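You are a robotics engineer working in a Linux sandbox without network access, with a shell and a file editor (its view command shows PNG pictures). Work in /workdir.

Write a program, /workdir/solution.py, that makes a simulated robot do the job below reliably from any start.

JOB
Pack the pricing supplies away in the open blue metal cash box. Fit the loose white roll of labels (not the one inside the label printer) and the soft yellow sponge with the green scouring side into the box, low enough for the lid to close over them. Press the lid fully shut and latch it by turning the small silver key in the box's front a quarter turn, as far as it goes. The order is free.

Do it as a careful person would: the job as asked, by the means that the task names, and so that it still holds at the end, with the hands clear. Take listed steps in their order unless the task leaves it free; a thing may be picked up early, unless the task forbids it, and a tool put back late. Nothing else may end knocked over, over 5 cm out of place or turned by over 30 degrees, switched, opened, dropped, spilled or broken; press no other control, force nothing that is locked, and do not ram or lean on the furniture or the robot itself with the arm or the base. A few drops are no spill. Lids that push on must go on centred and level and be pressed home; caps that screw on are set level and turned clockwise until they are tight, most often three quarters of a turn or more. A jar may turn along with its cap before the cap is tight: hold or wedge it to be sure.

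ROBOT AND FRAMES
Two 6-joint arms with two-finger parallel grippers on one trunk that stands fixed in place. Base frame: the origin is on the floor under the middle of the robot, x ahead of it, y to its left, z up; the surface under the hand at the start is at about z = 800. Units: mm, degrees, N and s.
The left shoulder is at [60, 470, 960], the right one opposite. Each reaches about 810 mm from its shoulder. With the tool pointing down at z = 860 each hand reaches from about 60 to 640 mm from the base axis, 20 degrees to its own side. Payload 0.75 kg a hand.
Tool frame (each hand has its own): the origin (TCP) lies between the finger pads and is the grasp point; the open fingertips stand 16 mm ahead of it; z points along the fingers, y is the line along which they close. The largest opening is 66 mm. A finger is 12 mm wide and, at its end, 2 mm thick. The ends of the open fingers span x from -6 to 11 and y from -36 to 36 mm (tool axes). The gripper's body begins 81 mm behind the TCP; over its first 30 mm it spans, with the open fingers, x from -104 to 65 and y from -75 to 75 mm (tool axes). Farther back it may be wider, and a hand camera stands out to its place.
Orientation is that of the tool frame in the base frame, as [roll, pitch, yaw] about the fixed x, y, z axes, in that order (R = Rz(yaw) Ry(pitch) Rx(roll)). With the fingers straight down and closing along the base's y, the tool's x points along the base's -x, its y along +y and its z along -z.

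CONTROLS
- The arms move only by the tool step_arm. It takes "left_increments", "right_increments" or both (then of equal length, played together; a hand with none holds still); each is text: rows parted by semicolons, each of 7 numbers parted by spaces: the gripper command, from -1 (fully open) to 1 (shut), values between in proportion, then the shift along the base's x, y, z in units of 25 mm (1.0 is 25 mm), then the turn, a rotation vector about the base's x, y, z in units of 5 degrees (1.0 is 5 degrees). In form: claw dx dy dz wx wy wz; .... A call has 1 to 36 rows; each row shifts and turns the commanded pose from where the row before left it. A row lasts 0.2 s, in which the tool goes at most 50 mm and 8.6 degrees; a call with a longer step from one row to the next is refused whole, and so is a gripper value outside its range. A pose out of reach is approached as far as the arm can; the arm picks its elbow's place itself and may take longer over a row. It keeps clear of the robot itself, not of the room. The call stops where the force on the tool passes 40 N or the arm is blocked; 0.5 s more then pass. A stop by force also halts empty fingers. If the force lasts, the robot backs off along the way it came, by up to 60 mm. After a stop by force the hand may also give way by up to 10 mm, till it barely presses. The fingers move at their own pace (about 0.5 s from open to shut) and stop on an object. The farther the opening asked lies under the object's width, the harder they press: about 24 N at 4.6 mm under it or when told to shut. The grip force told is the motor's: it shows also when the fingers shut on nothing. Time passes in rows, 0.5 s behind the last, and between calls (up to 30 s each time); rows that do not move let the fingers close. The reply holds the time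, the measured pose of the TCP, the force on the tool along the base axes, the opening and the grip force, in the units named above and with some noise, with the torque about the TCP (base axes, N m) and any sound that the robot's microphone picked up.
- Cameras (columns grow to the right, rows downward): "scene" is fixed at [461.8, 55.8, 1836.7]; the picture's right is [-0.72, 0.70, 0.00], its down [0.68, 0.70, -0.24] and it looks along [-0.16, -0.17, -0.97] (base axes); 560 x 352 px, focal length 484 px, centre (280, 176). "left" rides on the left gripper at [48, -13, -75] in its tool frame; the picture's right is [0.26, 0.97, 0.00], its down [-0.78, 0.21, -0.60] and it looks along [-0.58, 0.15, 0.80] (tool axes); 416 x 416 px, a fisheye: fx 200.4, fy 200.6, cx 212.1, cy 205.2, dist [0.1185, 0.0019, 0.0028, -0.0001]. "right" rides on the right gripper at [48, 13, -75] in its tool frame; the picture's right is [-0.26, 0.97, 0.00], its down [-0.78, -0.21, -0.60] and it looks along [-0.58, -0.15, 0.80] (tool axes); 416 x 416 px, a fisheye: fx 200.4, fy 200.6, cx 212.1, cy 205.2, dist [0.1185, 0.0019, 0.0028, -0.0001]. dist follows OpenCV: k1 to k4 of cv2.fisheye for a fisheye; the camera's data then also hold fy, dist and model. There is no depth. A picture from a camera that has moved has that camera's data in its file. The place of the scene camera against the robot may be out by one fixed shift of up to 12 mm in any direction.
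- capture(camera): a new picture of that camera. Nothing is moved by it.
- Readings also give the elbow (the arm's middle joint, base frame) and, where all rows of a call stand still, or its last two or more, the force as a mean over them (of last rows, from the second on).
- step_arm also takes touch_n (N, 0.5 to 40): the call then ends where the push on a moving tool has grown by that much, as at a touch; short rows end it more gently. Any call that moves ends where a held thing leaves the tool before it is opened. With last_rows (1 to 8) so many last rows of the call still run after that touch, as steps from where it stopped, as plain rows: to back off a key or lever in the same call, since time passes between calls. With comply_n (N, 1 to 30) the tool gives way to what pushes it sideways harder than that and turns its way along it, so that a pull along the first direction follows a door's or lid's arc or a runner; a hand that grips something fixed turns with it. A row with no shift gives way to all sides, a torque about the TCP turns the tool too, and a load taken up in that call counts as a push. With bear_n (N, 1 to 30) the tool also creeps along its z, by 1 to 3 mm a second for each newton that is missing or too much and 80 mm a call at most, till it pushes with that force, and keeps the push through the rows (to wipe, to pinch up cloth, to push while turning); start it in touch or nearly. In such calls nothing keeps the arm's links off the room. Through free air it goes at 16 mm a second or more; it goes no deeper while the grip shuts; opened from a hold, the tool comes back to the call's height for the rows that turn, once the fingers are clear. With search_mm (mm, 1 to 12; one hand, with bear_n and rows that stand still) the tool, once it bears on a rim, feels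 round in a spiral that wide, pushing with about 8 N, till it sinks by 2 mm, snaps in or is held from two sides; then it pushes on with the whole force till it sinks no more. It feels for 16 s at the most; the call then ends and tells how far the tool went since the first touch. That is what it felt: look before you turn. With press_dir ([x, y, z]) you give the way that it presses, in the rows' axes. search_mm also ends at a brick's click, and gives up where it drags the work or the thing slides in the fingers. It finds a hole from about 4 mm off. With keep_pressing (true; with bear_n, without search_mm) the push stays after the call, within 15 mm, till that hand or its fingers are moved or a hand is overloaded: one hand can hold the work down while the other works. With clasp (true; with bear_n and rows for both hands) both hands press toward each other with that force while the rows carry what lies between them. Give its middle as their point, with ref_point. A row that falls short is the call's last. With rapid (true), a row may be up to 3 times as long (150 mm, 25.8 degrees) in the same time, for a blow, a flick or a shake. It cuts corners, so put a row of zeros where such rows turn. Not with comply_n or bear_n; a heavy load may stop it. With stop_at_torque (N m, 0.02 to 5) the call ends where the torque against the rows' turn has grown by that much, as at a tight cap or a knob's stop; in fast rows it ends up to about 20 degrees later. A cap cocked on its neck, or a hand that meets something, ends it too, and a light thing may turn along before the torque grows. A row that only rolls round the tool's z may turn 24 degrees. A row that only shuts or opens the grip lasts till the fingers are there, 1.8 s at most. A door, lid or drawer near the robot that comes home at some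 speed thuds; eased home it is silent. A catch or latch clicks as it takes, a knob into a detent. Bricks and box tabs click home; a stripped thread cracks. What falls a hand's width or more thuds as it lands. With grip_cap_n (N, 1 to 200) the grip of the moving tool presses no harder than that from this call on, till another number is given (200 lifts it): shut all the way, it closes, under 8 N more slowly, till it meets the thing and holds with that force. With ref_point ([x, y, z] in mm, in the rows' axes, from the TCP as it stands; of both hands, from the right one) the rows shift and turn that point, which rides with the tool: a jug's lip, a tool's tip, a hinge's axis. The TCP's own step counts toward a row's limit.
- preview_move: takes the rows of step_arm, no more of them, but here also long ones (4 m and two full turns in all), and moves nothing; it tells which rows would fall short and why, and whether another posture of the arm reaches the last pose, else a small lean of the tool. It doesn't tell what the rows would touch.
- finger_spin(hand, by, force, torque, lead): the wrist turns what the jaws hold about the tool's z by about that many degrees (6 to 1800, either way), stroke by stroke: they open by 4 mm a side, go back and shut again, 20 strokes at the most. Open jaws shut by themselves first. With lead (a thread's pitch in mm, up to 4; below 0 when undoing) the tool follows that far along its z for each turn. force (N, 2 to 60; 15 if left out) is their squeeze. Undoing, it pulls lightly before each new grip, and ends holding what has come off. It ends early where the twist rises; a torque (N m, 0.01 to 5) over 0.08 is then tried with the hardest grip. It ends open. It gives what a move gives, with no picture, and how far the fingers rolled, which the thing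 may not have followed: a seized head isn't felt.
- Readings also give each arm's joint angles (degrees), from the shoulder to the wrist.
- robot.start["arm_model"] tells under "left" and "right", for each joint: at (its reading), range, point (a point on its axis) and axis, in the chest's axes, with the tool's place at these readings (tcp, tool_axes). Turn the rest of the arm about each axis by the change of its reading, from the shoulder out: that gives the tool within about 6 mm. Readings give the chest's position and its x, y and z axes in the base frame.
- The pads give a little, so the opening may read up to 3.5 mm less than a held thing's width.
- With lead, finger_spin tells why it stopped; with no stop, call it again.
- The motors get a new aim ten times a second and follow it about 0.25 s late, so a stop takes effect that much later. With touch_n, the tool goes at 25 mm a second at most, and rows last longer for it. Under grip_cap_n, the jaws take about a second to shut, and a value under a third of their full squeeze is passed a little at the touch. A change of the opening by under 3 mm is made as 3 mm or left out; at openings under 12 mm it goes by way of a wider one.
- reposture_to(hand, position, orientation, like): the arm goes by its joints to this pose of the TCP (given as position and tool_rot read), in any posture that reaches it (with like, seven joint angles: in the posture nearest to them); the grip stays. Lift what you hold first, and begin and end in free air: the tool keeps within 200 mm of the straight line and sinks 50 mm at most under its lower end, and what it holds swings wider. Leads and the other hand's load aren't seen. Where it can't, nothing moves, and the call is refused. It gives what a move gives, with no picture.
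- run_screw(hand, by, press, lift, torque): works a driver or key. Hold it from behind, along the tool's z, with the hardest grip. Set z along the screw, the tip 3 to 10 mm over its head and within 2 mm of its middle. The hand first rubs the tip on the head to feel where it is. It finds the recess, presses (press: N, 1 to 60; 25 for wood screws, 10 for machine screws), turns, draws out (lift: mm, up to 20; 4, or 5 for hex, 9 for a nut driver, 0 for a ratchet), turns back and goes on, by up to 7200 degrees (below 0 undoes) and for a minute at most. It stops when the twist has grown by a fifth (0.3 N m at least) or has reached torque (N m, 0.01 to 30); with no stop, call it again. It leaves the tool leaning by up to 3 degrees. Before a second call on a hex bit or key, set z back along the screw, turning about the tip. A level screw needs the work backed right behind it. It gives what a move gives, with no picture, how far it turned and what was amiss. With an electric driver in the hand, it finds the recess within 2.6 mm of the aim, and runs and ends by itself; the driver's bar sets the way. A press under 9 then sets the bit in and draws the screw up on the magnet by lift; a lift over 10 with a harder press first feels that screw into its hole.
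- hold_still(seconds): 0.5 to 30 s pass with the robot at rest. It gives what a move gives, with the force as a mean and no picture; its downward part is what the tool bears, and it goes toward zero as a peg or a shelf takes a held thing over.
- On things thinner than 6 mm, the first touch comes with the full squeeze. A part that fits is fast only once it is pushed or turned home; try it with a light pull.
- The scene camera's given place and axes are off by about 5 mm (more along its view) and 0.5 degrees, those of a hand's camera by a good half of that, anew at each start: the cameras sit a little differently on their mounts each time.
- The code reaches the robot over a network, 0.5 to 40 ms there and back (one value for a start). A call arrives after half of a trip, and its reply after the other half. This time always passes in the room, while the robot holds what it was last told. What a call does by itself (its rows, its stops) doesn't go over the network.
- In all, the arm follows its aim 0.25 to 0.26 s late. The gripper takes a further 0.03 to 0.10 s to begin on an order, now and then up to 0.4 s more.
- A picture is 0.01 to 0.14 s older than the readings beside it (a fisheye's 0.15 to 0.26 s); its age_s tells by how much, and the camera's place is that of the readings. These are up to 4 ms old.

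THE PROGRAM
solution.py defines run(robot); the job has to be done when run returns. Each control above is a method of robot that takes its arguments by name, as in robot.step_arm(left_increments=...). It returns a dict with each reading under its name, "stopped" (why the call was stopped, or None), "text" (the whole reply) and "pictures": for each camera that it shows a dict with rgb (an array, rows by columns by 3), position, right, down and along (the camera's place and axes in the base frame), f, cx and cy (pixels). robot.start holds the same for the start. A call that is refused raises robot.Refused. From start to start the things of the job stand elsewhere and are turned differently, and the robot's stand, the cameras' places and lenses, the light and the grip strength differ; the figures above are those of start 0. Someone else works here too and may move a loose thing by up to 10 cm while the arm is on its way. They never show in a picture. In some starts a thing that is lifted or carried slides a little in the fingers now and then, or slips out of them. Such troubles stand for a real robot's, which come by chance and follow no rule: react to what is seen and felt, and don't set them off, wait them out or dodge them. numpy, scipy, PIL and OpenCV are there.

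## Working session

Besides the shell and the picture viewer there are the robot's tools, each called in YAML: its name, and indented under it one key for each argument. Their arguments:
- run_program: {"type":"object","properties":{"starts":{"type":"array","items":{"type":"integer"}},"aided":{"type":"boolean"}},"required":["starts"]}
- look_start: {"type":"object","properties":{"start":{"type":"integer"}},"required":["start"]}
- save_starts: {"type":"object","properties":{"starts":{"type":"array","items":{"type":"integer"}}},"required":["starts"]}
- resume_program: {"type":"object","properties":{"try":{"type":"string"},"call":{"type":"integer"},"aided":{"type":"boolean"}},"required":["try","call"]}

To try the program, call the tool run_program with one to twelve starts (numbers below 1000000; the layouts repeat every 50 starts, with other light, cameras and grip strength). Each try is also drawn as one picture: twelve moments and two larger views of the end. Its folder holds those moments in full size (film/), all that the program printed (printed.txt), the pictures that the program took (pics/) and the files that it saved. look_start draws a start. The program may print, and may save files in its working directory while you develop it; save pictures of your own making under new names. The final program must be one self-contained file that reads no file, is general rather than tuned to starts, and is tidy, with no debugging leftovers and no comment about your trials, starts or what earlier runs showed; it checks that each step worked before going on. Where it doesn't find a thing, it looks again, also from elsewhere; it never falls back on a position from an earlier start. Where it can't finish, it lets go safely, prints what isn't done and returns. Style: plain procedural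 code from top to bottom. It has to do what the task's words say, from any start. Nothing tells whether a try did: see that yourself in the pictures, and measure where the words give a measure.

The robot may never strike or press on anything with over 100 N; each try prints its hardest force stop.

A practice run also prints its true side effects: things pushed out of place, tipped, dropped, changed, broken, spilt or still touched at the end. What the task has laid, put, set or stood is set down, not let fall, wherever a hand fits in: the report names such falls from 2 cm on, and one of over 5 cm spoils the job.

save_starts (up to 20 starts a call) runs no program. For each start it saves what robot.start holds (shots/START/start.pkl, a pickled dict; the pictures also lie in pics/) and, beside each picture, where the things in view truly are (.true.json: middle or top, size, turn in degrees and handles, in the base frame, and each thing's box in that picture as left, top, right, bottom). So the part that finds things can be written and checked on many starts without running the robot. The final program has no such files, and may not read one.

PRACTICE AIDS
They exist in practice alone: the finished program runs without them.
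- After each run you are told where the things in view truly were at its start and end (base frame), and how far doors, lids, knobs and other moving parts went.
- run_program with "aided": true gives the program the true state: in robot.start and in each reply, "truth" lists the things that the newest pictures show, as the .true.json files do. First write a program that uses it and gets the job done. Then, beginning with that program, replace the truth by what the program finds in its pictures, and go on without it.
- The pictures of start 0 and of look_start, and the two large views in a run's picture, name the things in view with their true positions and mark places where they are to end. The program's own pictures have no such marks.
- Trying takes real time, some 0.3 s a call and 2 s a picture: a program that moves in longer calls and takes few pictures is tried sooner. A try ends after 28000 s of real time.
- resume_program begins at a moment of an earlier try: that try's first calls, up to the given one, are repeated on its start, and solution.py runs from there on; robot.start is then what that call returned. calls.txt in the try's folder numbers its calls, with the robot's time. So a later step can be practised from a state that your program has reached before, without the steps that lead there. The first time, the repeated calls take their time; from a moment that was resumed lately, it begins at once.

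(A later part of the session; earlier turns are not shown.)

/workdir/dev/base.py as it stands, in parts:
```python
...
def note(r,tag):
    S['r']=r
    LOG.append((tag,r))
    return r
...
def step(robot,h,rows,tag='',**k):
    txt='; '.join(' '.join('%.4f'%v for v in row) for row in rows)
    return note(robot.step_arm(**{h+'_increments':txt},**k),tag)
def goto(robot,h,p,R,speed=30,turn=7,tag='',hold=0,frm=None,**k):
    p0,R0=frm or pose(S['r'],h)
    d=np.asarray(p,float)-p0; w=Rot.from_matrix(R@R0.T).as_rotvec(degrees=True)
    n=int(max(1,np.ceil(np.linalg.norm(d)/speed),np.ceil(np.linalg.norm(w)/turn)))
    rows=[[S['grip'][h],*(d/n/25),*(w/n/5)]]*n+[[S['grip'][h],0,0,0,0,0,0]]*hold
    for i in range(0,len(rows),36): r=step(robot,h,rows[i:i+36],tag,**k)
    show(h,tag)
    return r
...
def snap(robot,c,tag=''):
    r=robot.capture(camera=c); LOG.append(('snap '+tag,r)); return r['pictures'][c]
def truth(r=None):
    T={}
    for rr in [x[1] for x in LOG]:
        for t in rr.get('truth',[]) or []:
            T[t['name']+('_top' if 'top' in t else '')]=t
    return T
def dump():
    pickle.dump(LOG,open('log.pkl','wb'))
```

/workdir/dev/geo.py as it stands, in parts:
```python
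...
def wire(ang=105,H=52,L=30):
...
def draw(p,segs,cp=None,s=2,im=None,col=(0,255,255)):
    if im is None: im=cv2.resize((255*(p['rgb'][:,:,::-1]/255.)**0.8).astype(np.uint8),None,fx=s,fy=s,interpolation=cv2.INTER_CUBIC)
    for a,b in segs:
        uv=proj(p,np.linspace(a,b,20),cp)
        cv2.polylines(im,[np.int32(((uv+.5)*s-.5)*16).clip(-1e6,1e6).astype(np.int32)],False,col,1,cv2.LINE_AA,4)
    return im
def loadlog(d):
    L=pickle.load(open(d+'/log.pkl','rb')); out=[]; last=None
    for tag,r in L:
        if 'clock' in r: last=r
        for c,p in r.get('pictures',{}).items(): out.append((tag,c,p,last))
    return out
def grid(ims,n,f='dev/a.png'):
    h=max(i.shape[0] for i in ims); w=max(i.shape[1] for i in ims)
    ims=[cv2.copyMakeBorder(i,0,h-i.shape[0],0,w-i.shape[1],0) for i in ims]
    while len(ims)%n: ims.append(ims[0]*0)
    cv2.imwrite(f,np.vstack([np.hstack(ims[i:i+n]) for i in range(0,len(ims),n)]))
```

View /workdir/dev/a.png

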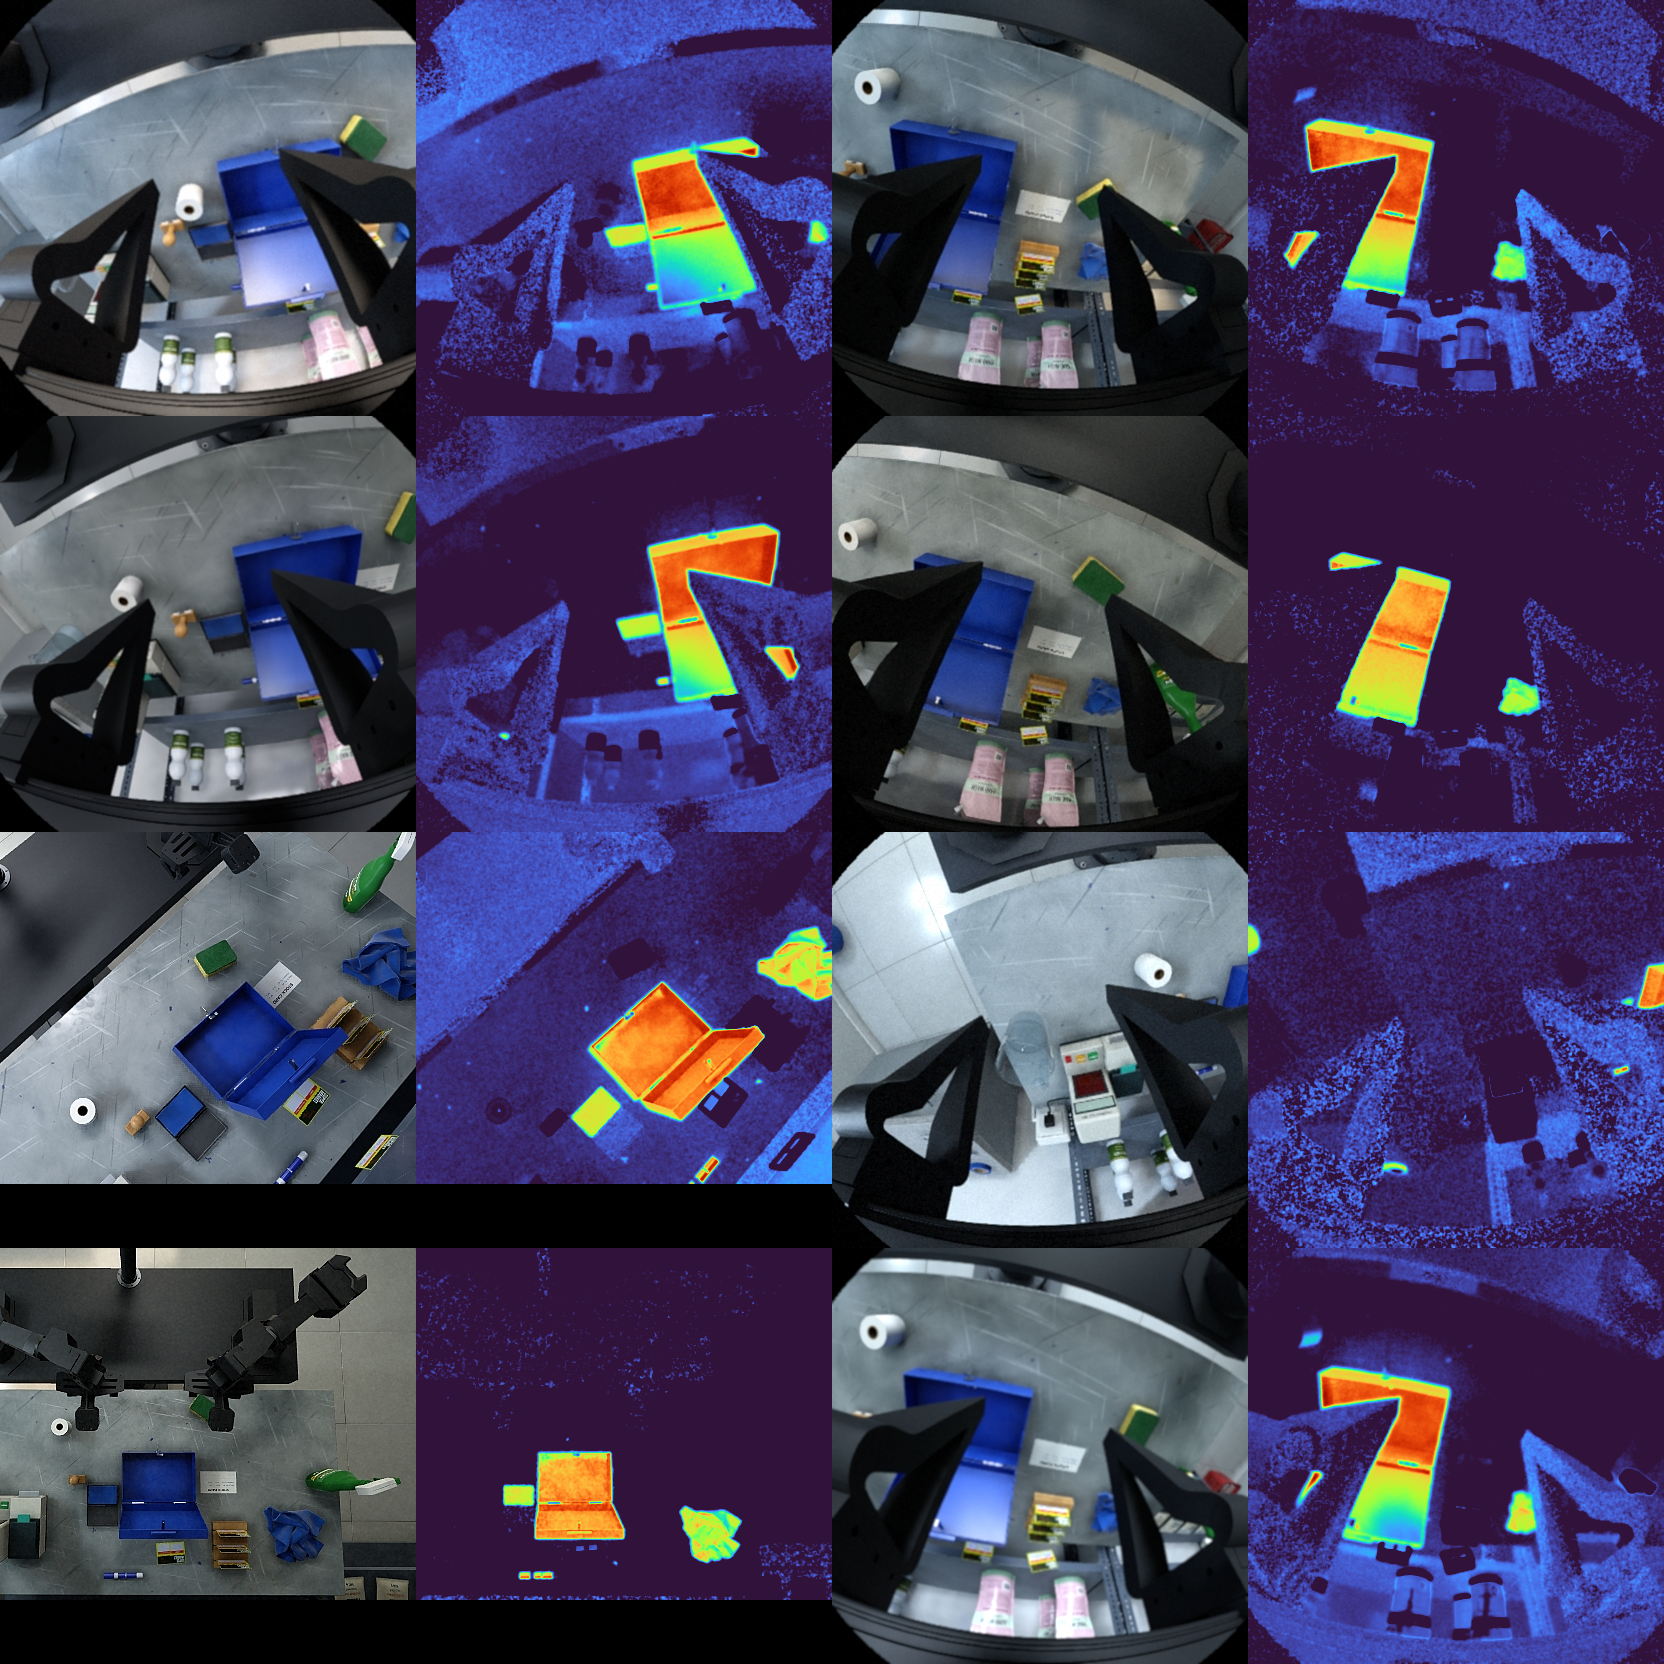

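```bash
cd /workdir; cat > dev/v_core.py <<'E'
import numpy as np
import cv2
from scipy.spatial.transform import Rotation

TABLE = 800.0
UP = np.array([0.0, 0.0, 1.0])

# Box frame: origin on the table under its middle, x toward the hinge, y to the left.
BOX_X, BOX_Y, BOX_H, LID_H, LID_OPEN = 85.0, 125.0, 53.0, 30.0, 105.0
KEY = np.array([-108.0, 0.0, 27.0])
ROLL_R, ROLL_H, CORE_R = 29.0, 62.0, 12.0
SPONGE = np.array([45.0, 30.0, 29.0])


# ---------------------------------------------------------------- geometry

def unit(v):
    v = np.asarray(v, float)
    return v / (np.linalg.norm(v, axis=-1, keepdims=True) + 1e-12)


def turn(degrees):
    return Rotation.from_rotvec(np.radians(degrees)).as_matrix()


def turn_of(R):
    return np.degrees(Rotation.from_matrix(R).as_rotvec())


def frame(p=(0, 0, 0), R=None):
    T = np.eye(4)
    T[:3, 3] = p
    if R is not None:
        T[:3, :3] = R
    return T


def inv(T):
    return frame(-T[:3, :3].T @ T[:3, 3], T[:3, :3].T)


def apply(T, points):
    return np.asarray(points, float) @ T[:3, :3].T + T[:3, 3]


def nudge(x):
    return frame(x[:3], turn(x[3:6]))


def axes(z, y):
    z = unit(z)
    y = unit(np.asarray(y, float) - z * np.dot(y, z))
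    return np.column_stack([np.cross(y, z), y, z])


def flat(x, y, yaw, z=TABLE):
    return frame([x, y, z], turn([0, 0, yaw]))


def yaw_of(v):
    return np.degrees(np.arctan2(v[1], v[0]))


def lid_frame(angle):
    """Lid in the box frame: origin on the hinge, the shut lid lies along -x."""
    return frame([BOX_X, 0, BOX_H], turn([0, angle, 0]))


# ---------------------------------------------------------------- pictures

def camera_frame(pic):
    u, _, v = np.linalg.svd(np.column_stack([pic["right"], pic["down"], pic["along"]]))
    return frame(pic["position"], u @ v)


def project(pic, X):
    if pic.get("model") == "fisheye":
        r = np.hypot(X[..., 0], X[..., 1]) + 1e-9
        t = np.minimum(np.arctan2(r, X[..., 2]), 1.7)
        k = pic["dist"]
        s = t * (1 + k[0] * t**2 + k[1] * t**4 + k[2] * t**6 + k[3] * t**8) / r
    else:
        s = 1 / np.maximum(X[..., 2], 1.0)
    return np.stack([pic["cx"] + pic["f"] * X[..., 0] * s,
                     pic["cy"] + pic.get("fy", pic["f"]) * X[..., 1] * s], -1)


def rays(pic, uv):
    uv = np.asarray(uv, float)
    x = (uv[..., 0] - pic["cx"]) / pic["f"]
    y = (uv[..., 1] - pic["cy"]) / pic.get("fy", pic["f"])
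    if pic.get("model") != "fisheye":
        return unit(np.stack([x, y, np.ones_like(x)], -1))
    d = np.hypot(x, y) + 1e-9
    t, k = d.copy(), pic["dist"]
    for _ in range(8):
        t -= ((t * (1 + k[0] * t**2 + k[1] * t**4 + k[2] * t**6 + k[3] * t**8) - d)
              / (1 + 3 * k[0] * t**2 + 5 * k[1] * t**4 + 7 * k[2] * t**6 + 9 * k[3] * t**8))
    return np.stack([x / d * np.sin(t), y / d * np.sin(t), np.cos(t)], -1)


def on_level(pic, camera, uv, z):
    d = rays(pic, uv) @ camera[:3, :3].T
    return camera[:3, 3] + d * ((z - camera[2, 3]) / np.minimum(d[..., 2], -1e-3))[..., None]


def sample(image, uv):
    uv = np.asarray(uv, np.float32)
    shape = uv.shape[:-1]
    uv = uv.reshape(-1, shape[-1], 2)
    out = cv2.remap(image, uv[..., 0], uv[..., 1], cv2.INTER_LINEAR, borderMode=cv2.BORDER_CONSTANT)
    return out.reshape(shape + image.shape[2:])


def prepare(pic):
    """Adds the colour measures that the searches use."""
    rgb = cv2.GaussianBlur(pic["rgb"].astype(np.float32), (0, 0), 0.6)
    r, g, b = rgb[..., 0], rgb[..., 1], rgb[..., 2]
    view = dict(pic, smooth=rgb, camera=camera_frame(pic))
    view["blue"] = np.clip(((b - g - 0.5 * np.abs(g - r)) / (b + 25) - 0.09) / 0.22, 0, 1)
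    view["green"] = np.clip(((g - np.maximum(r, b)) / (g + 15) - 0.07) / 0.18, 0, 1)
    view["yellow"] = np.clip(((np.minimum(r, g) - b) / (g + 25) - 0.15) / 0.2, 0, 1)
    view["free"] = np.zeros(r.shape, np.float32)
    view["free"][2:-2, 2:-2] = 1
    if pic.get("model") == "fisheye":
        rows, cols = np.indices(r.shape)
        view["free"][np.hypot(cols - pic["cx"], rows - pic["cy"]) > 232] = 0
    return view


def cover(view, points, grow=0):
    """Mask of the convex hull of points given in the camera frame."""
    points = np.asarray(points, float)
    pairs = np.linspace(points[:, None], points[None, :], 5).reshape(-1, 3)
    hull = cv2.convexHull(np.clip(project(view, pairs), -3000, 3000).astype(np.float32))
    mask = np.zeros(view["free"].shape, np.uint8)
    cv2.fillConvexPoly(mask, np.int32(np.round(hull)), 1)
    if grow:
        mask = cv2.dilate(mask, cv2.getStructuringElement(cv2.MORPH_ELLIPSE, (2 * grow + 1,) * 2))
    return mask > 0


# ---------------------------------------------------------------- fitting outlines

def find_edges(view, measure, uv, normal, reach):
    """Along each outward normal: where the measure drops, to a fraction of a pixel."""
    t = np.arange(-reach - 4, reach + 4.01, 0.5)
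    line = uv[:, None] + t[None, :, None] * normal[:, None]
    values, free = sample(measure, line), sample(view["free"], line)
    total = np.cumsum(np.pad(values, ((0, 0), (1, 0))), 1)
    k = np.arange(8, len(t) - 8)
    drop = (total[:, k] - total[:, k - 5] - total[:, k + 6] + total[:, k + 1]) / 5
    usable = np.minimum(np.minimum(free[:, k - 5], free[:, k + 5]), free[:, k]) > 0.99
    best = np.argmax(drop * usable * np.exp(-0.5 * (t[k] / reach) ** 2), 1)
    rows = np.arange(len(uv))
    strength = (drop * usable)[rows, best]
    fine = np.arange(-3, 3.01, 0.5)
    colours = sample(view["smooth"], uv[:, None] + (t[k][best][:, None] + fine)[..., None] * normal[:, None])
    way = colours[:, :3].mean(1) - colours[:, -3:].mean(1)
    slope = np.maximum(-np.diff(np.einsum("ijk,ik->ij", colours, unit(way)), axis=1), 0) ** 2 + 1e-9
    offset = t[k][best] + (slope * (fine[1:] - 0.25)).sum(1) / slope.sum(1)
    return offset, strength, sample(view["free"], uv[None])[0] > 0.99


def fit_outline(view, measure, outline, place, x, sigma, reaches, least=0.25):
    """Moves a model till its outline lies on the picture's edges.

    outline(x) gives model points, points a little along the outline and points inside it;
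    place(x, points) takes them to the camera frame. sigma is the doubt about each value of x.
    """
    x = np.array(x, float)
    prior, sigma = x.copy(), np.asarray(sigma, float)
    fit = dict(x=x, share=0.0, count=0, doubt=sigma, edges=None)
    for reach in reaches:
        points, ahead, inside = outline(x)
        if len(points) < 8:
            return dict(fit, share=0.0, count=0)
        uv = project(view, place(x, points))
        along = unit(project(view, place(x, ahead)) - uv)
        normal = np.stack([along[:, 1], -along[:, 0]], 1)
        normal *= np.where((normal * (uv - project(view, place(x, inside)))).sum(1) < 0, -1, 1)[:, None]
        offset, strength, seen = find_edges(view, measure, uv, normal, reach)
        good = strength > least
        if good.sum() < 8:
            return dict(fit, share=0.0, count=0)
        goal, n, kept = (uv + offset[:, None] * normal)[good], normal[good], points[good]
        scale = max(0.7, reach / 4)
        for _ in range(4):
            miss = ((project(view, place(x, kept)) - goal) * n).sum(1)
            J = np.stack([((project(view, place(x + 0.01 * e, kept)) - goal) * n).sum(1) - miss
                          for e in np.eye(len(x))], 1) / 0.01
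            w = 1 / (1 + (miss / (1.5 * scale)) ** 2) ** 2 / (2.0 * scale) ** 2
            H = J.T @ (J * w[:, None]) + np.diag(1 / sigma**2)
            x = x - np.linalg.solve(H, J.T @ (w * miss) + (x - prior) / sigma**2)
        near = np.abs(((project(view, place(x, kept)) - goal) * n).sum(1)) < 1.3
        fit = dict(x=x, share=near.sum() / max(seen.sum(), 1), count=int(near.sum()),
                   doubt=np.sqrt(np.diag(np.linalg.inv(H))), edges=(kept[near], goal[near], n[near]))
    return fit


def block_outline(low, high, eye, step=6.0):
    """Outline of a block seen from eye, both in the block's frame."""
    low, high = np.asarray(low, float), np.asarray(high, float)
    points, ahead = [], []
    for a in range(3):
        b, c = (a + 1) % 3, (a + 2) % 3
        for vb, faces_b in ((low[b], eye[b] < low[b]), (high[b], eye[b] > high[b])):
            for vc, faces_c in ((low[c], eye[c] < low[c]), (high[c], eye[c] > high[c])):
                if faces_b != faces_c:
                    s = np.arange(low[a] + 3, high[a] - 2.9, step)
                    p = np.zeros((len(s), 3))
                    p[:, a], p[:, b], p[:, c] = s, vb, vc
                    points.append(p)
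                    ahead.append(p + np.eye(3)[a])
    if not points:
        return np.zeros((3, 0, 3))
    points = np.vstack(points)
    return np.array([points, np.vstack(ahead), points + unit((low + high) / 2 - points)])


def hits_block(low, high, eye, ways):
    ways = np.where(np.abs(ways) < 1e-9, 1e-9, ways)
    a, b = (np.asarray(low) - eye) / ways, (np.asarray(high) - eye) / ways
    leave = np.maximum(a, b).min(-1)
    return (np.minimum(a, b).max(-1) < leave) & (leave > 0)


def box_blocks(angle):
    return [(np.eye(4), np.array([-BOX_X, -BOX_Y, 0]), np.array([BOX_X, BOX_Y, BOX_H])),
            (lid_frame(angle), np.array([-2 * BOX_X, -BOX_Y, 0]), np.array([0, BOX_Y, LID_H]))]


def box_outline(eye, angle):
    """Outline of body and lid together, in the box frame."""
    blocks, parts = box_blocks(angle), []
    for (T, low, high), (other, other_low, other_high) in (blocks, blocks[::-1]):
        part = apply(T, block_outline(low, high, apply(inv(T), eye)))
        beyond = apply(inv(other), 3 * part[0] - 2 * part[2])
        other_eye = apply(inv(other), eye)
        parts.append(part[:, ~hits_block(other_low, other_high, other_eye, beyond - other_eye)])
    return np.concatenate(parts, 1)
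E
cat > dev/t1.py <<'E'
import sys; sys.path.insert(0,'dev')
from v_core import *
import v_core, geo, pickle, json
np.set_printoptions(precision=2, suppress=True, linewidth=170)
def toolframe(r,h): return frame(r[h+'_position'],Rotation.from_euler('xyz',r[h+'_tool_rot'],degrees=True).as_matrix())
def handview(p,r,h):
    v=prepare(p); T=toolframe(r,h); v['tool']=T; v['mount']=inv(T)@v['camera']
    half=r[h+'_width']/2; m=np.zeros((416,416),bool)
    for s in (1,-1):
        pts=[[x,s*(half+y),z] for x,y,z in [(-2,0,16),(8,0,16),(8,2,16),(-2,2,16),(-13,0,-56),(30,0,-56),(30,22,-50),(-13,22,-50)]]
        m|=cover(v,apply(inv(v['mount']),pts),10)
        pts=[[x,s*(half+y),z] for x in (-12,33) for y in (0,32) for z in (-52,-80)]
        m|=cover(v,apply(inv(v['mount']),pts),10)
    v['zone']=m
    dark=(v['smooth'].max(2)<110)&(v['blue']<0.5)
    v['free'][m&dark]=0
    return v
def fitbox(v,B,angle=105,x0=np.zeros(6),reaches=(30,30,20,12,6,3,3)):
    C0=inv(v['mount']); T=v['tool']
    def tob(x): return inv(B)@T@nudge(x)@v['mount']
    place=lambda x,P: apply(inv(tob(x)),P)
    outline=lambda x: box_outline(tob(x)[:3,3],angle)
    f=fit_outline(v,v['blue'],outline,place,x0,[15,15,15,5,5,5],reaches)
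    f['cam']=B@tob(f['x'])
    return f
def drawfit(v,f,B,angle=105,s=1.5):
    im=geo.draw(v,apply(B,geo.wire(angle,v_core.BOX_H,v_core.LID_H)),(f['cam'][:3,3],f['cam'][:3,:3]),s=s)
    if f['edges'] is not None:
        for u in f['edges'][1]: cv2.circle(im,tuple(np.int32((u+.5)*s)),1,(0,0,255),-1)
    if 'zone' in v:
        for c in cv2.findContours(v['zone'].astype(np.uint8),cv2.RETR_LIST,cv2.CHAIN_APPROX_NONE)[0]: cv2.polylines(im,[np.int32(c*s)],True,(0,255,0))
    return im
if __name__=='__main__':
    P=geo.loadlog('runs/003_start0'); B=flat(471,-50,0); ims=[]
    for i in (1,2,4,6,7,8,11):
        tag,h,p,r=P[i]; v=handview(p,r,h); f=fitbox(v,B)
        print(i,h,r[h+'_position'],f['x'],f['doubt'],round(f['share'],2),f['count']); ims.append(drawfit(v,f,B))
    geo.grid(ims[:3]+ims[3:4]+ims[5:],3)
E
python3 dev/t1.py
```

```text
1 right [302.9, -184.5, 1128.2] [-1.87  5.48  2.48 -0.73 -2.57 -0.33] [4.35 3.06 4.02 0.49 0.9  0.34] 0.87 137
2 left [276.1, 91.0, 1127.1] [  3.06  -6.31 -14.74   2.06   1.52   3.83] [5.5  4.22 5.02 0.51 1.05 0.42] 0.91 130
4 right [412.5, -278.3, 970.8] [ 1.69  4.72 -3.3  -0.2  -2.21 -1.63] [5.33 3.6  8.13 1.61 1.75 0.54] 0.68 44
6 right [317.8, -54.1, 957.8] [ 4.07  4.05 -4.2  -2.89  0.33 -1.4 ] [0.63 1.75 0.52 0.41 0.19 0.13] 0.86 147
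7 right [319.3, -45.9, 875.3] [  2.32   9.72 -12.    -3.76  -0.66  -1.65] [0.39 1.67 0.84 0.47 0.2  0.16] 0.79 115
8 right [334.3, -50.0, 859.4] [  8.16  13.7  -11.33  -3.1   -0.31  -1.7 ] [0.29 1.39 0.82 0.37 0.18 0.16] 0.89 119
11 right [334.5, -86.2, 844.7] [12.46 15.57 -1.91 -2.86  1.38 -1.62] [0.49 1.75 0.79 0.42 0.23 0.26] 0.79 110
```

View /workdir/dev/a.png

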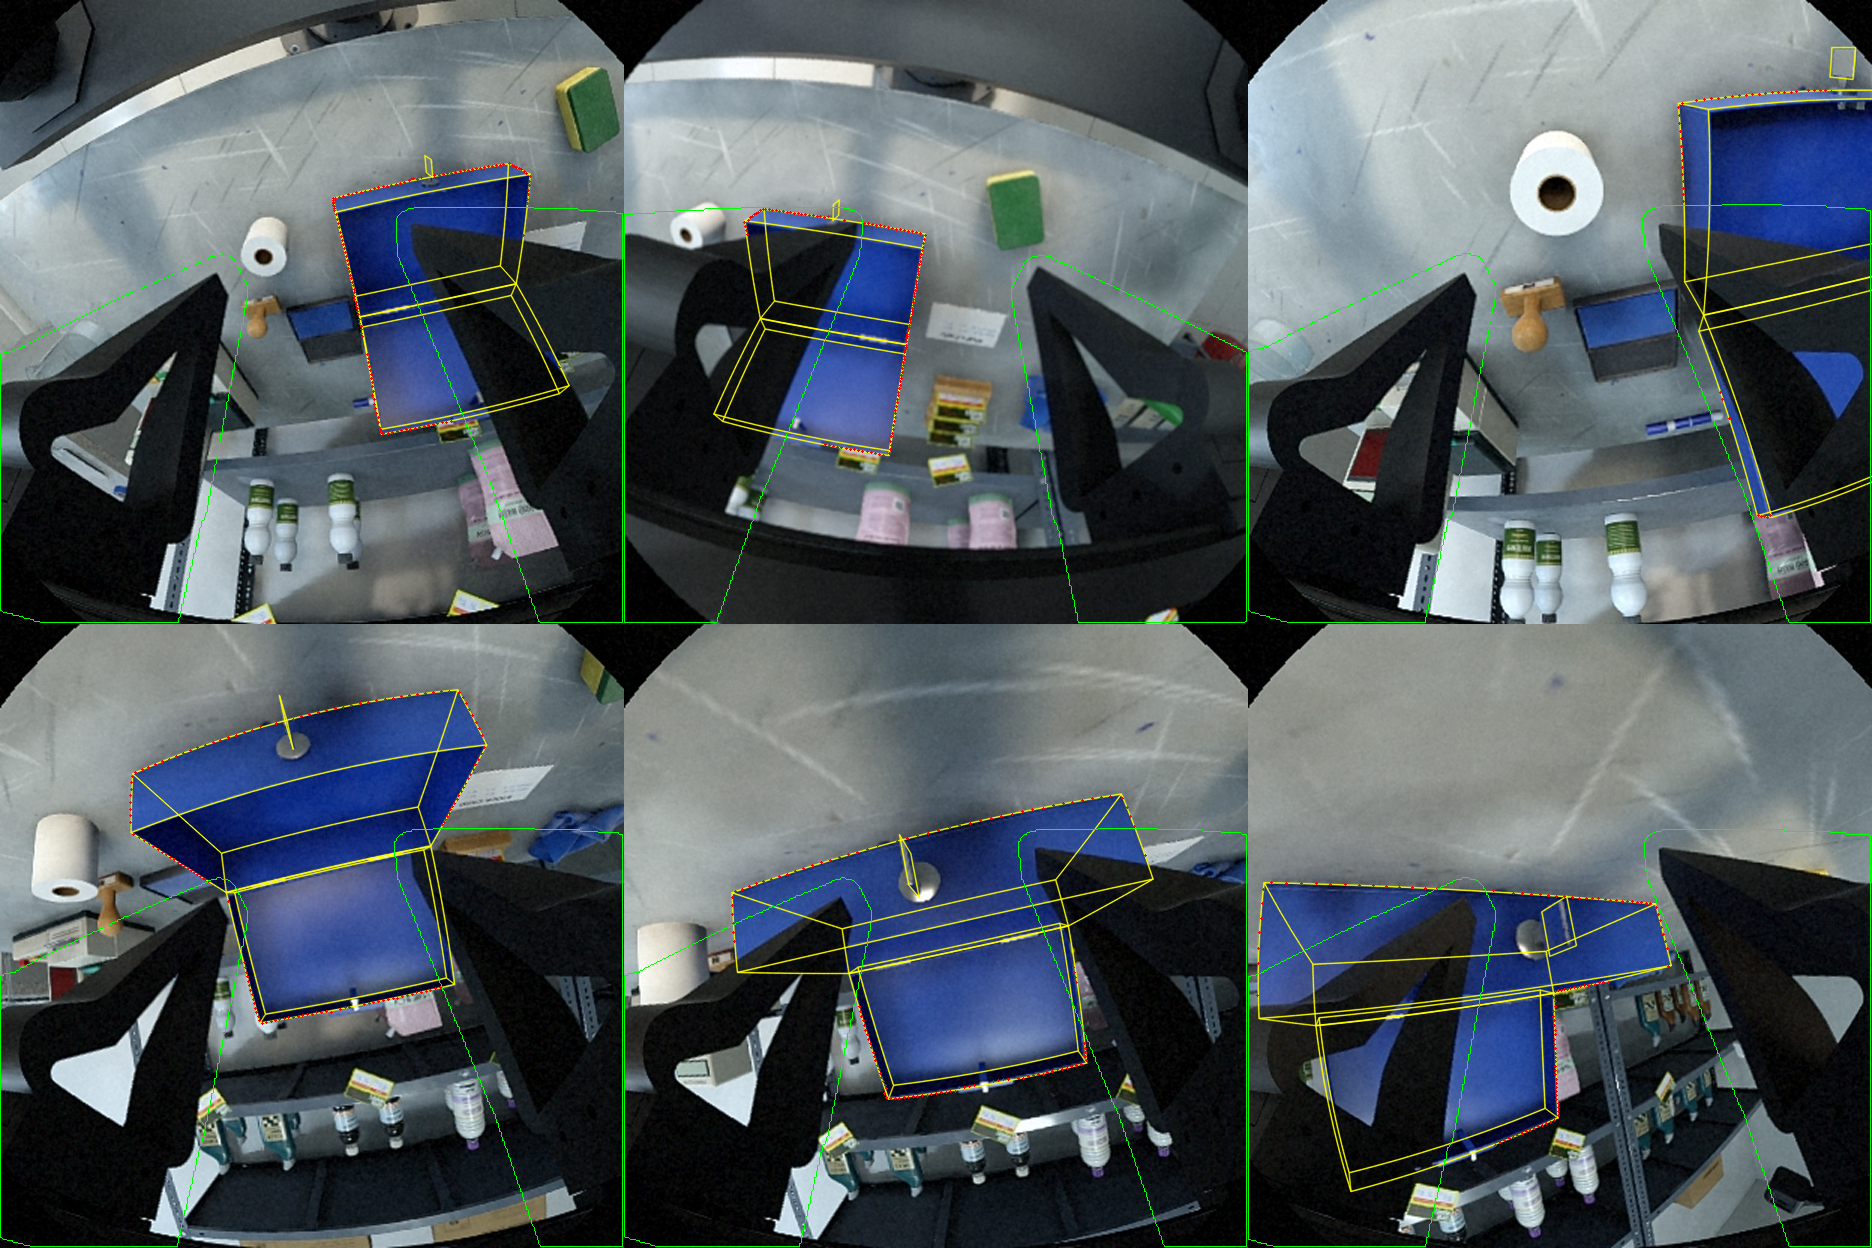

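```bash
cd /workdir; cat > dev/e2.py <<'E'
def run(robot):
    note(robot.start,'start')
    try:
        T=truth(); b=T['cash box']['centre']; bx,by=b[0],b[1]
        rng=np.random.default_rng(1)
        D=axes([0,0,-1],[0,1,0])
        for h,o,sg in (('right','left',-1),('left','right',1)):
            goto(robot,o,[250,-sg*380,1080],D,tag='park')
            R=axes([1,0,-1],[0,1,0])
            c=np.array([bx-160,by,925.])
            goto(robot,h,c+[0,0,60],R,tag='x',hold=2); snap(robot,h,'w')
            goto(robot,h,c,R,tag='x',hold=2); snap(robot,h,'h')
            for ax in range(3):
                for d in (4,4,4,-4,-4,-4,-4,-4,4,4):
                    v=np.zeros(3); v[ax]=d/25
                    step(robot,h,[[-1,*v,0,0,0],[-1,0,0,0,0,0,0]]); snap(robot,h,'h')
            for i in range(14):
                p=np.array([bx-rng.uniform(120,200),by+sg*rng.uniform(-30,130),rng.uniform(930,1020)])
                look=np.array([bx-40,by,820])-p
                z=unit(look/np.linalg.norm(look)+[0,0,-rng.uniform(0,0.9)])
                R=axes(z,[0,1,0])@Rot.from_rotvec([0,0,rng.uniform(-40,40)],degrees=True).as_matrix()
                goto(robot,h,p,R,tag='w',hold=2); snap(robot,h,'w')
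            goto(robot,h,[280,by+sg*100,1050],D,tag='up')
    finally:
        dump()
E
cat dev/base.py dev/e2.py > solution.py
```

```text
(no output)
```

run_program:
  starts: [0,1,3]
  aided: true

```text
start 0: the program ran to its end; ended at 128 s after 188 calls; force stops 0; side effects: none; picture: runs/004_start0/film.png
truly, at the start (base frame, mm): label roll middle [416.0, -276.0, 831.0], turned -35.0 degrees; cash box top [478.0, -50.0, 803.0], turned -90.0 degrees; sponge middle [322.0, 188.0, 816.0]; cash box lid middle [601.0, -50.0, 933.0], turned to 105.0 degrees (shut 0.0, open 105.0); cash box key middle [381.0, -46.0, 826.0], turned to -0.0 degrees (shut 0.0, open 90.0); cash box middle [471.0, -50.0, 828.0], turned -90.0 degrees; rubber stamp middle [530.0, -330.0, 839.0], turned -90.0 degrees; stock card middle [540.0, 170.0, 800.0], turned -90.0 degrees; ink pad middle [620.0, -240.0, 808.0], turned -90.0 degrees
truly, at the end (base frame, mm): label roll middle [416.0, -276.0, 831.0], turned -35.0 degrees; cash box top [478.0, -50.0, 803.0], turned -90.0 degrees; sponge middle [322.0, 188.0, 816.0]; cash box lid middle [601.0, -50.0, 933.0], turned to 105.0 degrees (shut 0.0, open 105.0); cash box key middle [381.0, -46.0, 826.0], turned to -0.0 degrees (shut 0.0, open 90.0); cash box middle [471.0, -50.0, 828.0], turned -90.0 degrees; rubber stamp middle [530.0, -330.0, 839.0], turned -90.0 degrees; stock card middle [540.0, 170.0, 800.0], turned -90.0 degrees
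truly, parts that move: cash box lid turns from 0 (shut) to 105 (open) degrees: 105 at the start, 105 to 105 on the way, 105 at the end; cash box key turns from 0 (shut) to 90 (open) degrees: -0 at the start, -0 to -0 on the way, -0 at the end; spray bottle trigger turns from 0 (shut) to 20 (open) degrees: -0 at the start, -0 to -0 on the way, -0 at the end
12.6, 74.9, 57.8] stop None []
w left t 103.5 p [350.2, 25.7, 1018.9] rot [-175.1, 16.3, 149.1] F [11.8, -20.8, 4.4] T [0.28, 0.07, 0.03] w 66.0 0.0 q [57.9, 23.3, 0.0, 67.1, -3.0, 73.0, 26.7] stop None []
w left t 105.3 p [298.1, -35.6, 1015.2] rot [167.5, 29.7, 148.9] F [-4.8, 18.6, -4.3] T [-0.29, 0.02, -0.19] w 66.0 0.1 q [74.9, 32.2, 0.0, 57.4, -30.0, 78.9, 49.9] stop None []
w left t 107.8 p [344.5, 50.8, 932.9] rot [-150.8, 17.4, -166.5] F [8.6, -14.7, -1.4] T [0.4, 0.12, -0.01] w 66.0 0.0 q [57.9, 14.1, 0.0, 103.2, -10.6, 30.0, 74.5] stop None []
w left t 109.7 p [297.0, -49.0, 978.1] rot [-161.7, 40.5, -154.4] F [-4.5, 21.4, -3.1] T [-0.31, 0.12, -0.18] w 66.0 0.0 q [79.1, 36.9, 0.0, 61.1, -44.2, 75.7, 106.8] stop None []
w left t 111.9 p [315.6, -66.0, 992.3] rot [170.3, 24.4, 161.3] F [0.0, 0.4, 3.2] T [-0.31, -0.21, -0.06] w 66.0 0.0 q [72.8, 57.1, 0.0, 13.7, -25.9, 101.5, 49.2] stop None []
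w left t 113.4 p [298.1, -8.5, 979.9] rot [172.8, 20.2, 152.2] F [0.3, -3.4, -5.4] T [0.35, 0.04, 0.15] w 66.0 0.1 q [70.5, 29.3, 0.0, 65.8, -19.6, 75.6, 47.3] stop None []
w left t 115.8 p [323.4, 5.9, 953.9] rot [-162.5, 17.4, -158.2] F [8.0, -21.2, 1.1] T [0.27, 0.21, 0.14] w 66.0 0.1 q [66.3, 24.3, 0.0, 79.8, -18.7, 58.5, 92.8] stop None []
w left t 117.5 p [331.6, -61.6, 965.4] rot [173.1, 20.3, 166.2] F [-4.7, 12.4, -0.1] T [-0.19, 0.02, -0.08] w 66.0 0.1 q [69.7, 58.2, 0.0, 15.5, -20.9, 99.9, 52.3] stop None []
w left t 119.1 p [337.8, -19.3, 946.6] rot [-174.9, 18.7, -177.7] F [0.0, -2.0, -6.2] T [0.33, 0.08, 0.06] w 66.0 0.1 q [65.7, 35.3, 0.0, 61.4, -16.0, 71.9, 70.6] stop None []
w left t 120.9 p [306.0, 49.0, 1009.5] rot [-156.4, 25.0, -174.8] F [5.9, -17.0, 1.7] T [0.4, 0.07, 0.12] w 66.0 0.1 q [65.1, 6.7, 0.0, 97.9, -18.7, 45.6, 74.5] stop None []
w left t 122.8 p [322.1, -58.5, 959.4] rot [-172.7, 33.0, -162.1] F [-7.4, 28.1, -4.8] T [-0.32, 0.04, -0.15] w 66.0 0.2 q [74.2, 46.5, 0.0, 43.1, -33.1, 84.2, 91.5] stop None []
w left t 125.1 p [326.2, 7.8, 1001.8] rot [-178.7, 17.3, 155.4] F [8.7, -21.0, 2.2] T [-0.25, -0.21, -0.03] w 66.0 0.0 q [63.7, 25.7, 0.0, 66.6, -10.1, 73.6, 40.5] stop None []
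w left t 126.9 p [291.4, 17.2, 1014.8] rot [-170.8, 22.5, 179.9] F [7.8, -19.1, 3.2] T [0.31, 0.22, 0.09] w 66.0 0.1 q [69.6, 18.2, 0.0, 77.4, -18.7, 68.3, 72.2] stop None []
up left t 128.2 p [277.3, 51.3, 1066.4] rot [-178.3, 1.6, -179.2] F [-10.8, 17.7, -9.2] T [-0.2, -0.18, 0.07] w 66.0 0.0 q [62.8, 22.2, 0.0, 58.1, -0.6, 97.5, 63.5] stop None []

start 1: the program ran to its end; ended at 127 s after 188 calls; force stops 0; side effects: none; picture: runs/004_start1/film.png
truly, at the start (base frame, mm): label roll middle [454.0, -204.0, 831.0], turned -111.0 degrees; cash box top [478.0, 0.0, 803.0], turned -90.0 degrees; sponge middle [396.0, 205.0, 816.0]; cash box lid middle [601.0, 0.0, 933.0], turned to 105.0 degrees (shut 0.0, open 105.0); cash box key middle [381.0, 4.0, 826.0], turned to -0.0 degrees (shut 0.0, open 90.0); cash box middle [471.0, 0.0, 828.0], turned -90.0 degrees; rubber stamp middle [530.0, -280.0, 839.0], turned -90.0 degrees; stock card middle [540.0, 220.0, 800.0], turned -90.0 degrees
truly, at the end (base frame, mm): label roll middle [454.0, -204.0, 831.0], turned -111.0 degrees; cash box top [478.0, 0.0, 803.0], turned -90.0 degrees; sponge middle [396.0, 205.0, 816.0]; cash box lid middle [601.0, 0.0, 933.0], turned to 105.0 degrees (shut 0.0, open 105.0); cash box key middle [381.0, 4.0, 826.0], turned to -0.0 degrees (shut 0.0, open 90.0); cash box middle [471.0, 0.0, 828.0], turned -90.0 degrees; stock card middle [540.0, 220.0, 800.0], turned -90.0 degrees; rubber stamp middle [530.0, -280.0, 839.0], turned -90.0 degrees
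truly, parts that move: cash box lid turns from 0 (shut) to 105 (open) degrees: 105 at the start, 105 to 105 on the way, 105 at the end; cash box key turns from 0 (shut) to 90 (open) degrees: -0 at the start, -0 to -0 on the way, -0 at the end
-12.0, 68.4, 56.1] stop None []
w left t 102.0 p [350.0, 76.7, 1018.1] rot [-174.9, 16.4, 148.9] F [10.7, -17.2, 4.6] T [0.38, 0.16, 0.04] w 65.9 0.0 q [54.3, 14.2, 0.0, 81.0, -1.8, 67.8, 22.9] stop None []
w left t 103.7 p [297.6, 12.6, 1012.3] rot [166.9, 29.8, 149.0] F [-3.4, 18.6, -5.7] T [-0.34, 0.07, -0.21] w 65.9 0.0 q [73.6, 21.9, 0.0, 74.8, -31.1, 72.6, 52.7] stop None []
w left t 106.2 p [344.2, 100.8, 935.1] rot [-150.3, 16.9, -166.5] F [8.5, -12.9, -0.8] T [0.39, 0.19, -0.01] w 65.9 0.1 q [53.3, 6.9, 0.0, 113.0, -4.7, 26.5, 65.8] stop None []
w left t 108.2 p [296.7, 1.1, 975.0] rot [-162.6, 41.0, -155.0] F [-3.0, 18.7, -2.6] T [-0.3, 0.08, -0.23] w 65.9 0.0 q [78.1, 27.0, 0.0, 78.8, -46.0, 70.1, 111.3] stop None []
w left t 110.3 p [316.1, -14.5, 986.7] rot [169.3, 23.2, 160.4] F [-8.3, 24.7, -6.2] T [-0.34, -0.21, -0.14] w 65.9 0.1 q [70.9, 35.4, 0.0, 55.2, -24.8, 83.9, 54.9] stop None []
w left t 111.8 p [299.8, 35.5, 994.8] rot [174.5, 21.7, 152.9] F [6.9, -20.1, 3.4] T [0.4, 0.02, 0.17] w 65.9 0.0 q [68.4, 18.8, 0.0, 79.8, -19.5, 69.6, 47.3] stop None []
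w left t 114.1 p [322.8, 58.9, 949.7] rot [-163.3, 16.7, -158.5] F [7.8, -17.6, 0.4] T [0.39, 0.14, 0.09] w 65.9 0.1 q [63.2, 16.0, 0.0, 93.3, -18.0, 53.3, 90.8] stop None []
w left t 116.3 p [331.2, -16.1, 964.2] rot [172.2, 20.0, 164.0] F [-9.8, 24.1, -6.6] T [-0.4, -0.02, -0.09] w 65.9 0.0 q [68.1, 38.2, 0.0, 53.5, -20.7, 82.7, 55.1] stop None []
w left t 117.8 p [340.0, 28.3, 953.4] rot [-174.8, 18.8, -177.5] F [9.8, -20.5, 0.7] T [0.4, 0.06, 0.04] w 65.9 0.1 q [63.3, 25.8, 0.0, 76.2, -16.2, 66.0, 70.0] stop None []
w left t 119.5 p [304.9, 102.4, 1002.1] rot [-157.0, 25.0, -175.0] F [6.5, -14.0, 2.1] T [0.31, 0.27, 0.13] w 65.9 0.0 q [61.5, -1.5, 0.0, 109.5, -17.5, 41.7, 71.2] stop None []
w left t 121.4 p [321.0, -8.1, 955.8] rot [-173.0, 32.7, -162.4] F [-5.6, 21.6, -3.3] T [-0.36, 0.08, -0.21] w 65.9 0.1 q [72.7, 33.6, 0.0, 66.9, -33.8, 74.4, 96.1] stop None []
w left t 123.7 p [327.3, 56.6, 1006.9] rot [-178.1, 17.8, 156.0] F [8.7, -17.6, 1.9] T [-0.24, -0.23, -0.02] w 65.9 0.0 q [60.7, 16.1, 0.0, 80.5, -9.6, 68.1, 38.7] stop None []
w left t 125.4 p [290.4, 67.0, 1014.4] rot [-171.3, 22.4, 179.4] F [7.6, -16.7, 3.3] T [0.26, 0.19, 0.11] w 65.9 0.1 q [67.3, 9.3, 0.0, 90.2, -18.5, 64.2, 70.6] stop None []
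up left t 126.8 p [277.9, 102.0, 1061.3] rot [-178.6, 1.3, -179.4] F [-9.4, 15.2, -9.0] T [-0.24, -0.24, 0.06] w 65.9 0.1 q [59.5, 12.2, 0.0, 73.9, -0.4, 92.0, 60.0] stop None []

start 3: the program ran to its end; ended at 133 s after 188 calls; force stops 0; side effects: none; picture: runs/004_start3/film.png
truly, at the start (base frame, mm): label roll middle [446.0, -361.0, 831.0], turned 164.0 degrees; cash box top [478.0, 0.0, 803.0], turned -90.0 degrees; sponge middle [263.0, 238.0, 816.0]; cash box lid middle [601.0, 0.0, 933.0], turned to 105.0 degrees (shut 0.0, open 105.0); cash box key middle [381.0, 4.0, 826.0], turned to -0.0 degrees (shut 0.0, open 90.0); cash box middle [471.0, 0.0, 828.0], turned -90.0 degrees; rubber stamp middle [530.0, -280.0, 839.0], turned -90.0 degrees; stock card middle [540.0, 220.0, 800.0], turned -90.0 degrees
truly, at the end (base frame, mm): label roll middle [446.0, -361.0, 831.0], turned 164.0 degrees; cash box top [478.0, 0.0, 803.0], turned -90.0 degrees; sponge middle [263.0, 238.0, 816.0]; cash box lid middle [601.0, 0.0, 933.0], turned to 105.0 degrees (shut 0.0, open 105.0); cash box key middle [381.0, 4.0, 826.0], turned to -0.0 degrees (shut 0.0, open 90.0); cash box middle [471.0, 0.0, 828.0], turned -90.0 degrees; stock card middle [540.0, 220.0, 800.0], turned -90.0 degrees; rubber stamp middle [530.0, -280.0, 839.0], turned -90.0 degrees; measuring jug middle [530.0, -660.0, 872.0], turned 10.0 degrees
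truly, parts that move: cash box lid turns from 0 (shut) to 105 (open) degrees: 105 at the start, 105 to 105 on the way, 105 at the end; cash box key turns from 0 (shut) to 90 (open) degrees: -0 at the start, -0 to -0 on the way, -0 at the end; spray bottle trigger turns from 0 (shut) to 20 (open) degrees: -0 at the start, -0 to -0 on the way, -0 at the end
0, 68.2, 56.4] stop None []
w left t 107.1 p [352.3, 75.2, 1020.9] rot [-174.6, 17.0, 148.8] F [9.7, -14.0, 1.2] T [-0.3, -0.12, 0.03] w 65.9 0.0 q [54.1, 14.2, 0.0, 80.6, -1.6, 67.5, 22.4] stop None []
w left t 108.8 p [295.3, 15.1, 1010.9] rot [166.8, 29.5, 148.7] F [-4.3, 19.0, -5.6] T [-0.29, 0.09, -0.17] w 65.9 0.0 q [73.7, 21.5, 0.0, 75.6, -31.1, 72.4, 52.7] stop None []
w left t 111.4 p [346.0, 100.3, 937.3] rot [-150.2, 16.8, -166.2] F [9.6, -14.9, -1.2] T [0.35, 0.14, -0.04] w 65.9 0.1 q [53.2, 6.9, 0.0, 112.6, -4.5, 26.8, 65.8] stop None []
w left t 113.4 p [293.6, 0.2, 973.7] rot [-162.8, 40.7, -155.2] F [-3.0, 21.0, -1.8] T [-0.28, 0.15, -0.18] w 65.9 0.0 q [78.4, 27.0, 0.0, 78.8, -45.7, 70.3, 111.4] stop None []
w left t 115.6 p [317.9, -14.2, 987.8] rot [169.3, 23.4, 160.3] F [-8.0, 22.6, -6.2] T [-0.21, -0.19, -0.1] w 65.9 0.0 q [70.8, 35.3, 0.0, 55.3, -25.0, 83.7, 54.7] stop None []
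w left t 117.2 p [299.6, 36.5, 995.8] rot [174.8, 21.9, 153.3] F [8.1, -21.3, 3.2] T [0.33, -0.01, 0.12] w 65.9 0.0 q [68.4, 18.5, 0.0, 80.2, -19.6, 69.3, 47.6] stop None []
w left t 119.5 p [323.5, 58.6, 948.3] rot [-163.5, 16.8, -159.0] F [7.8, -18.1, 0.0] T [0.35, 0.04, 0.05] w 65.9 0.1 q [63.1, 16.2, 0.0, 93.2, -17.9, 53.3, 90.1] stop None []
w left t 121.7 p [331.0, -14.0, 963.8] rot [172.2, 19.8, 164.0] F [-9.7, 26.7, -6.3] T [-0.36, 0.0, -0.11] w 65.9 0.1 q [68.0, 37.7, 0.0, 54.3, -20.5, 82.4, 55.0] stop None []
w left t 123.3 p [340.1, 26.0, 953.8] rot [-174.7, 18.9, -177.3] F [10.6, -22.2, 1.7] T [0.36, 0.03, 0.01] w 65.9 0.0 q [63.4, 26.2, 0.0, 75.5, -16.3, 66.3, 70.2] stop None []
w left t 125.1 p [305.9, 103.6, 1002.9] rot [-156.8, 25.0, -175.0] F [6.9, -15.2, 2.4] T [0.35, 0.03, 0.1] w 65.9 0.1 q [61.3, -1.6, 0.0, 109.5, -17.2, 41.6, 70.9] stop None []
w left t 127.0 p [320.4, -7.6, 953.7] rot [-173.4, 32.8, -162.5] F [-5.9, 23.4, -4.0] T [-0.29, 0.03, -0.23] w 65.9 0.1 q [72.8, 33.7, 0.0, 67.0, -33.9, 74.5, 96.2] stop None []
w left t 129.4 p [327.1, 55.2, 1007.1] rot [-178.3, 17.7, 155.9] F [9.7, -18.6, 1.6] T [-0.25, -0.23, -0.04] w 65.9 0.1 q [60.9, 16.5, 0.0, 79.9, -9.8, 68.5, 38.9] stop None []
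w left t 131.2 p [290.7, 67.1, 1015.3] rot [-170.6, 22.6, 179.8] F [6.3, -13.5, 1.0] T [0.03, 0.09, 0.01] w 65.9 0.0 q [67.2, 8.9, 0.0, 90.6, -18.5, 63.5, 71.0] stop None []
up left t 132.6 p [277.1, 102.5, 1061.5] rot [-179.0, 1.2, -179.5] F [-10.9, 15.7, -10.1] T [-0.16, -0.21, 0.04] w 65.9 0.0 q [59.7, 12.4, 0.0, 73.7, -0.5, 92.5, 60.1] stop None []
```

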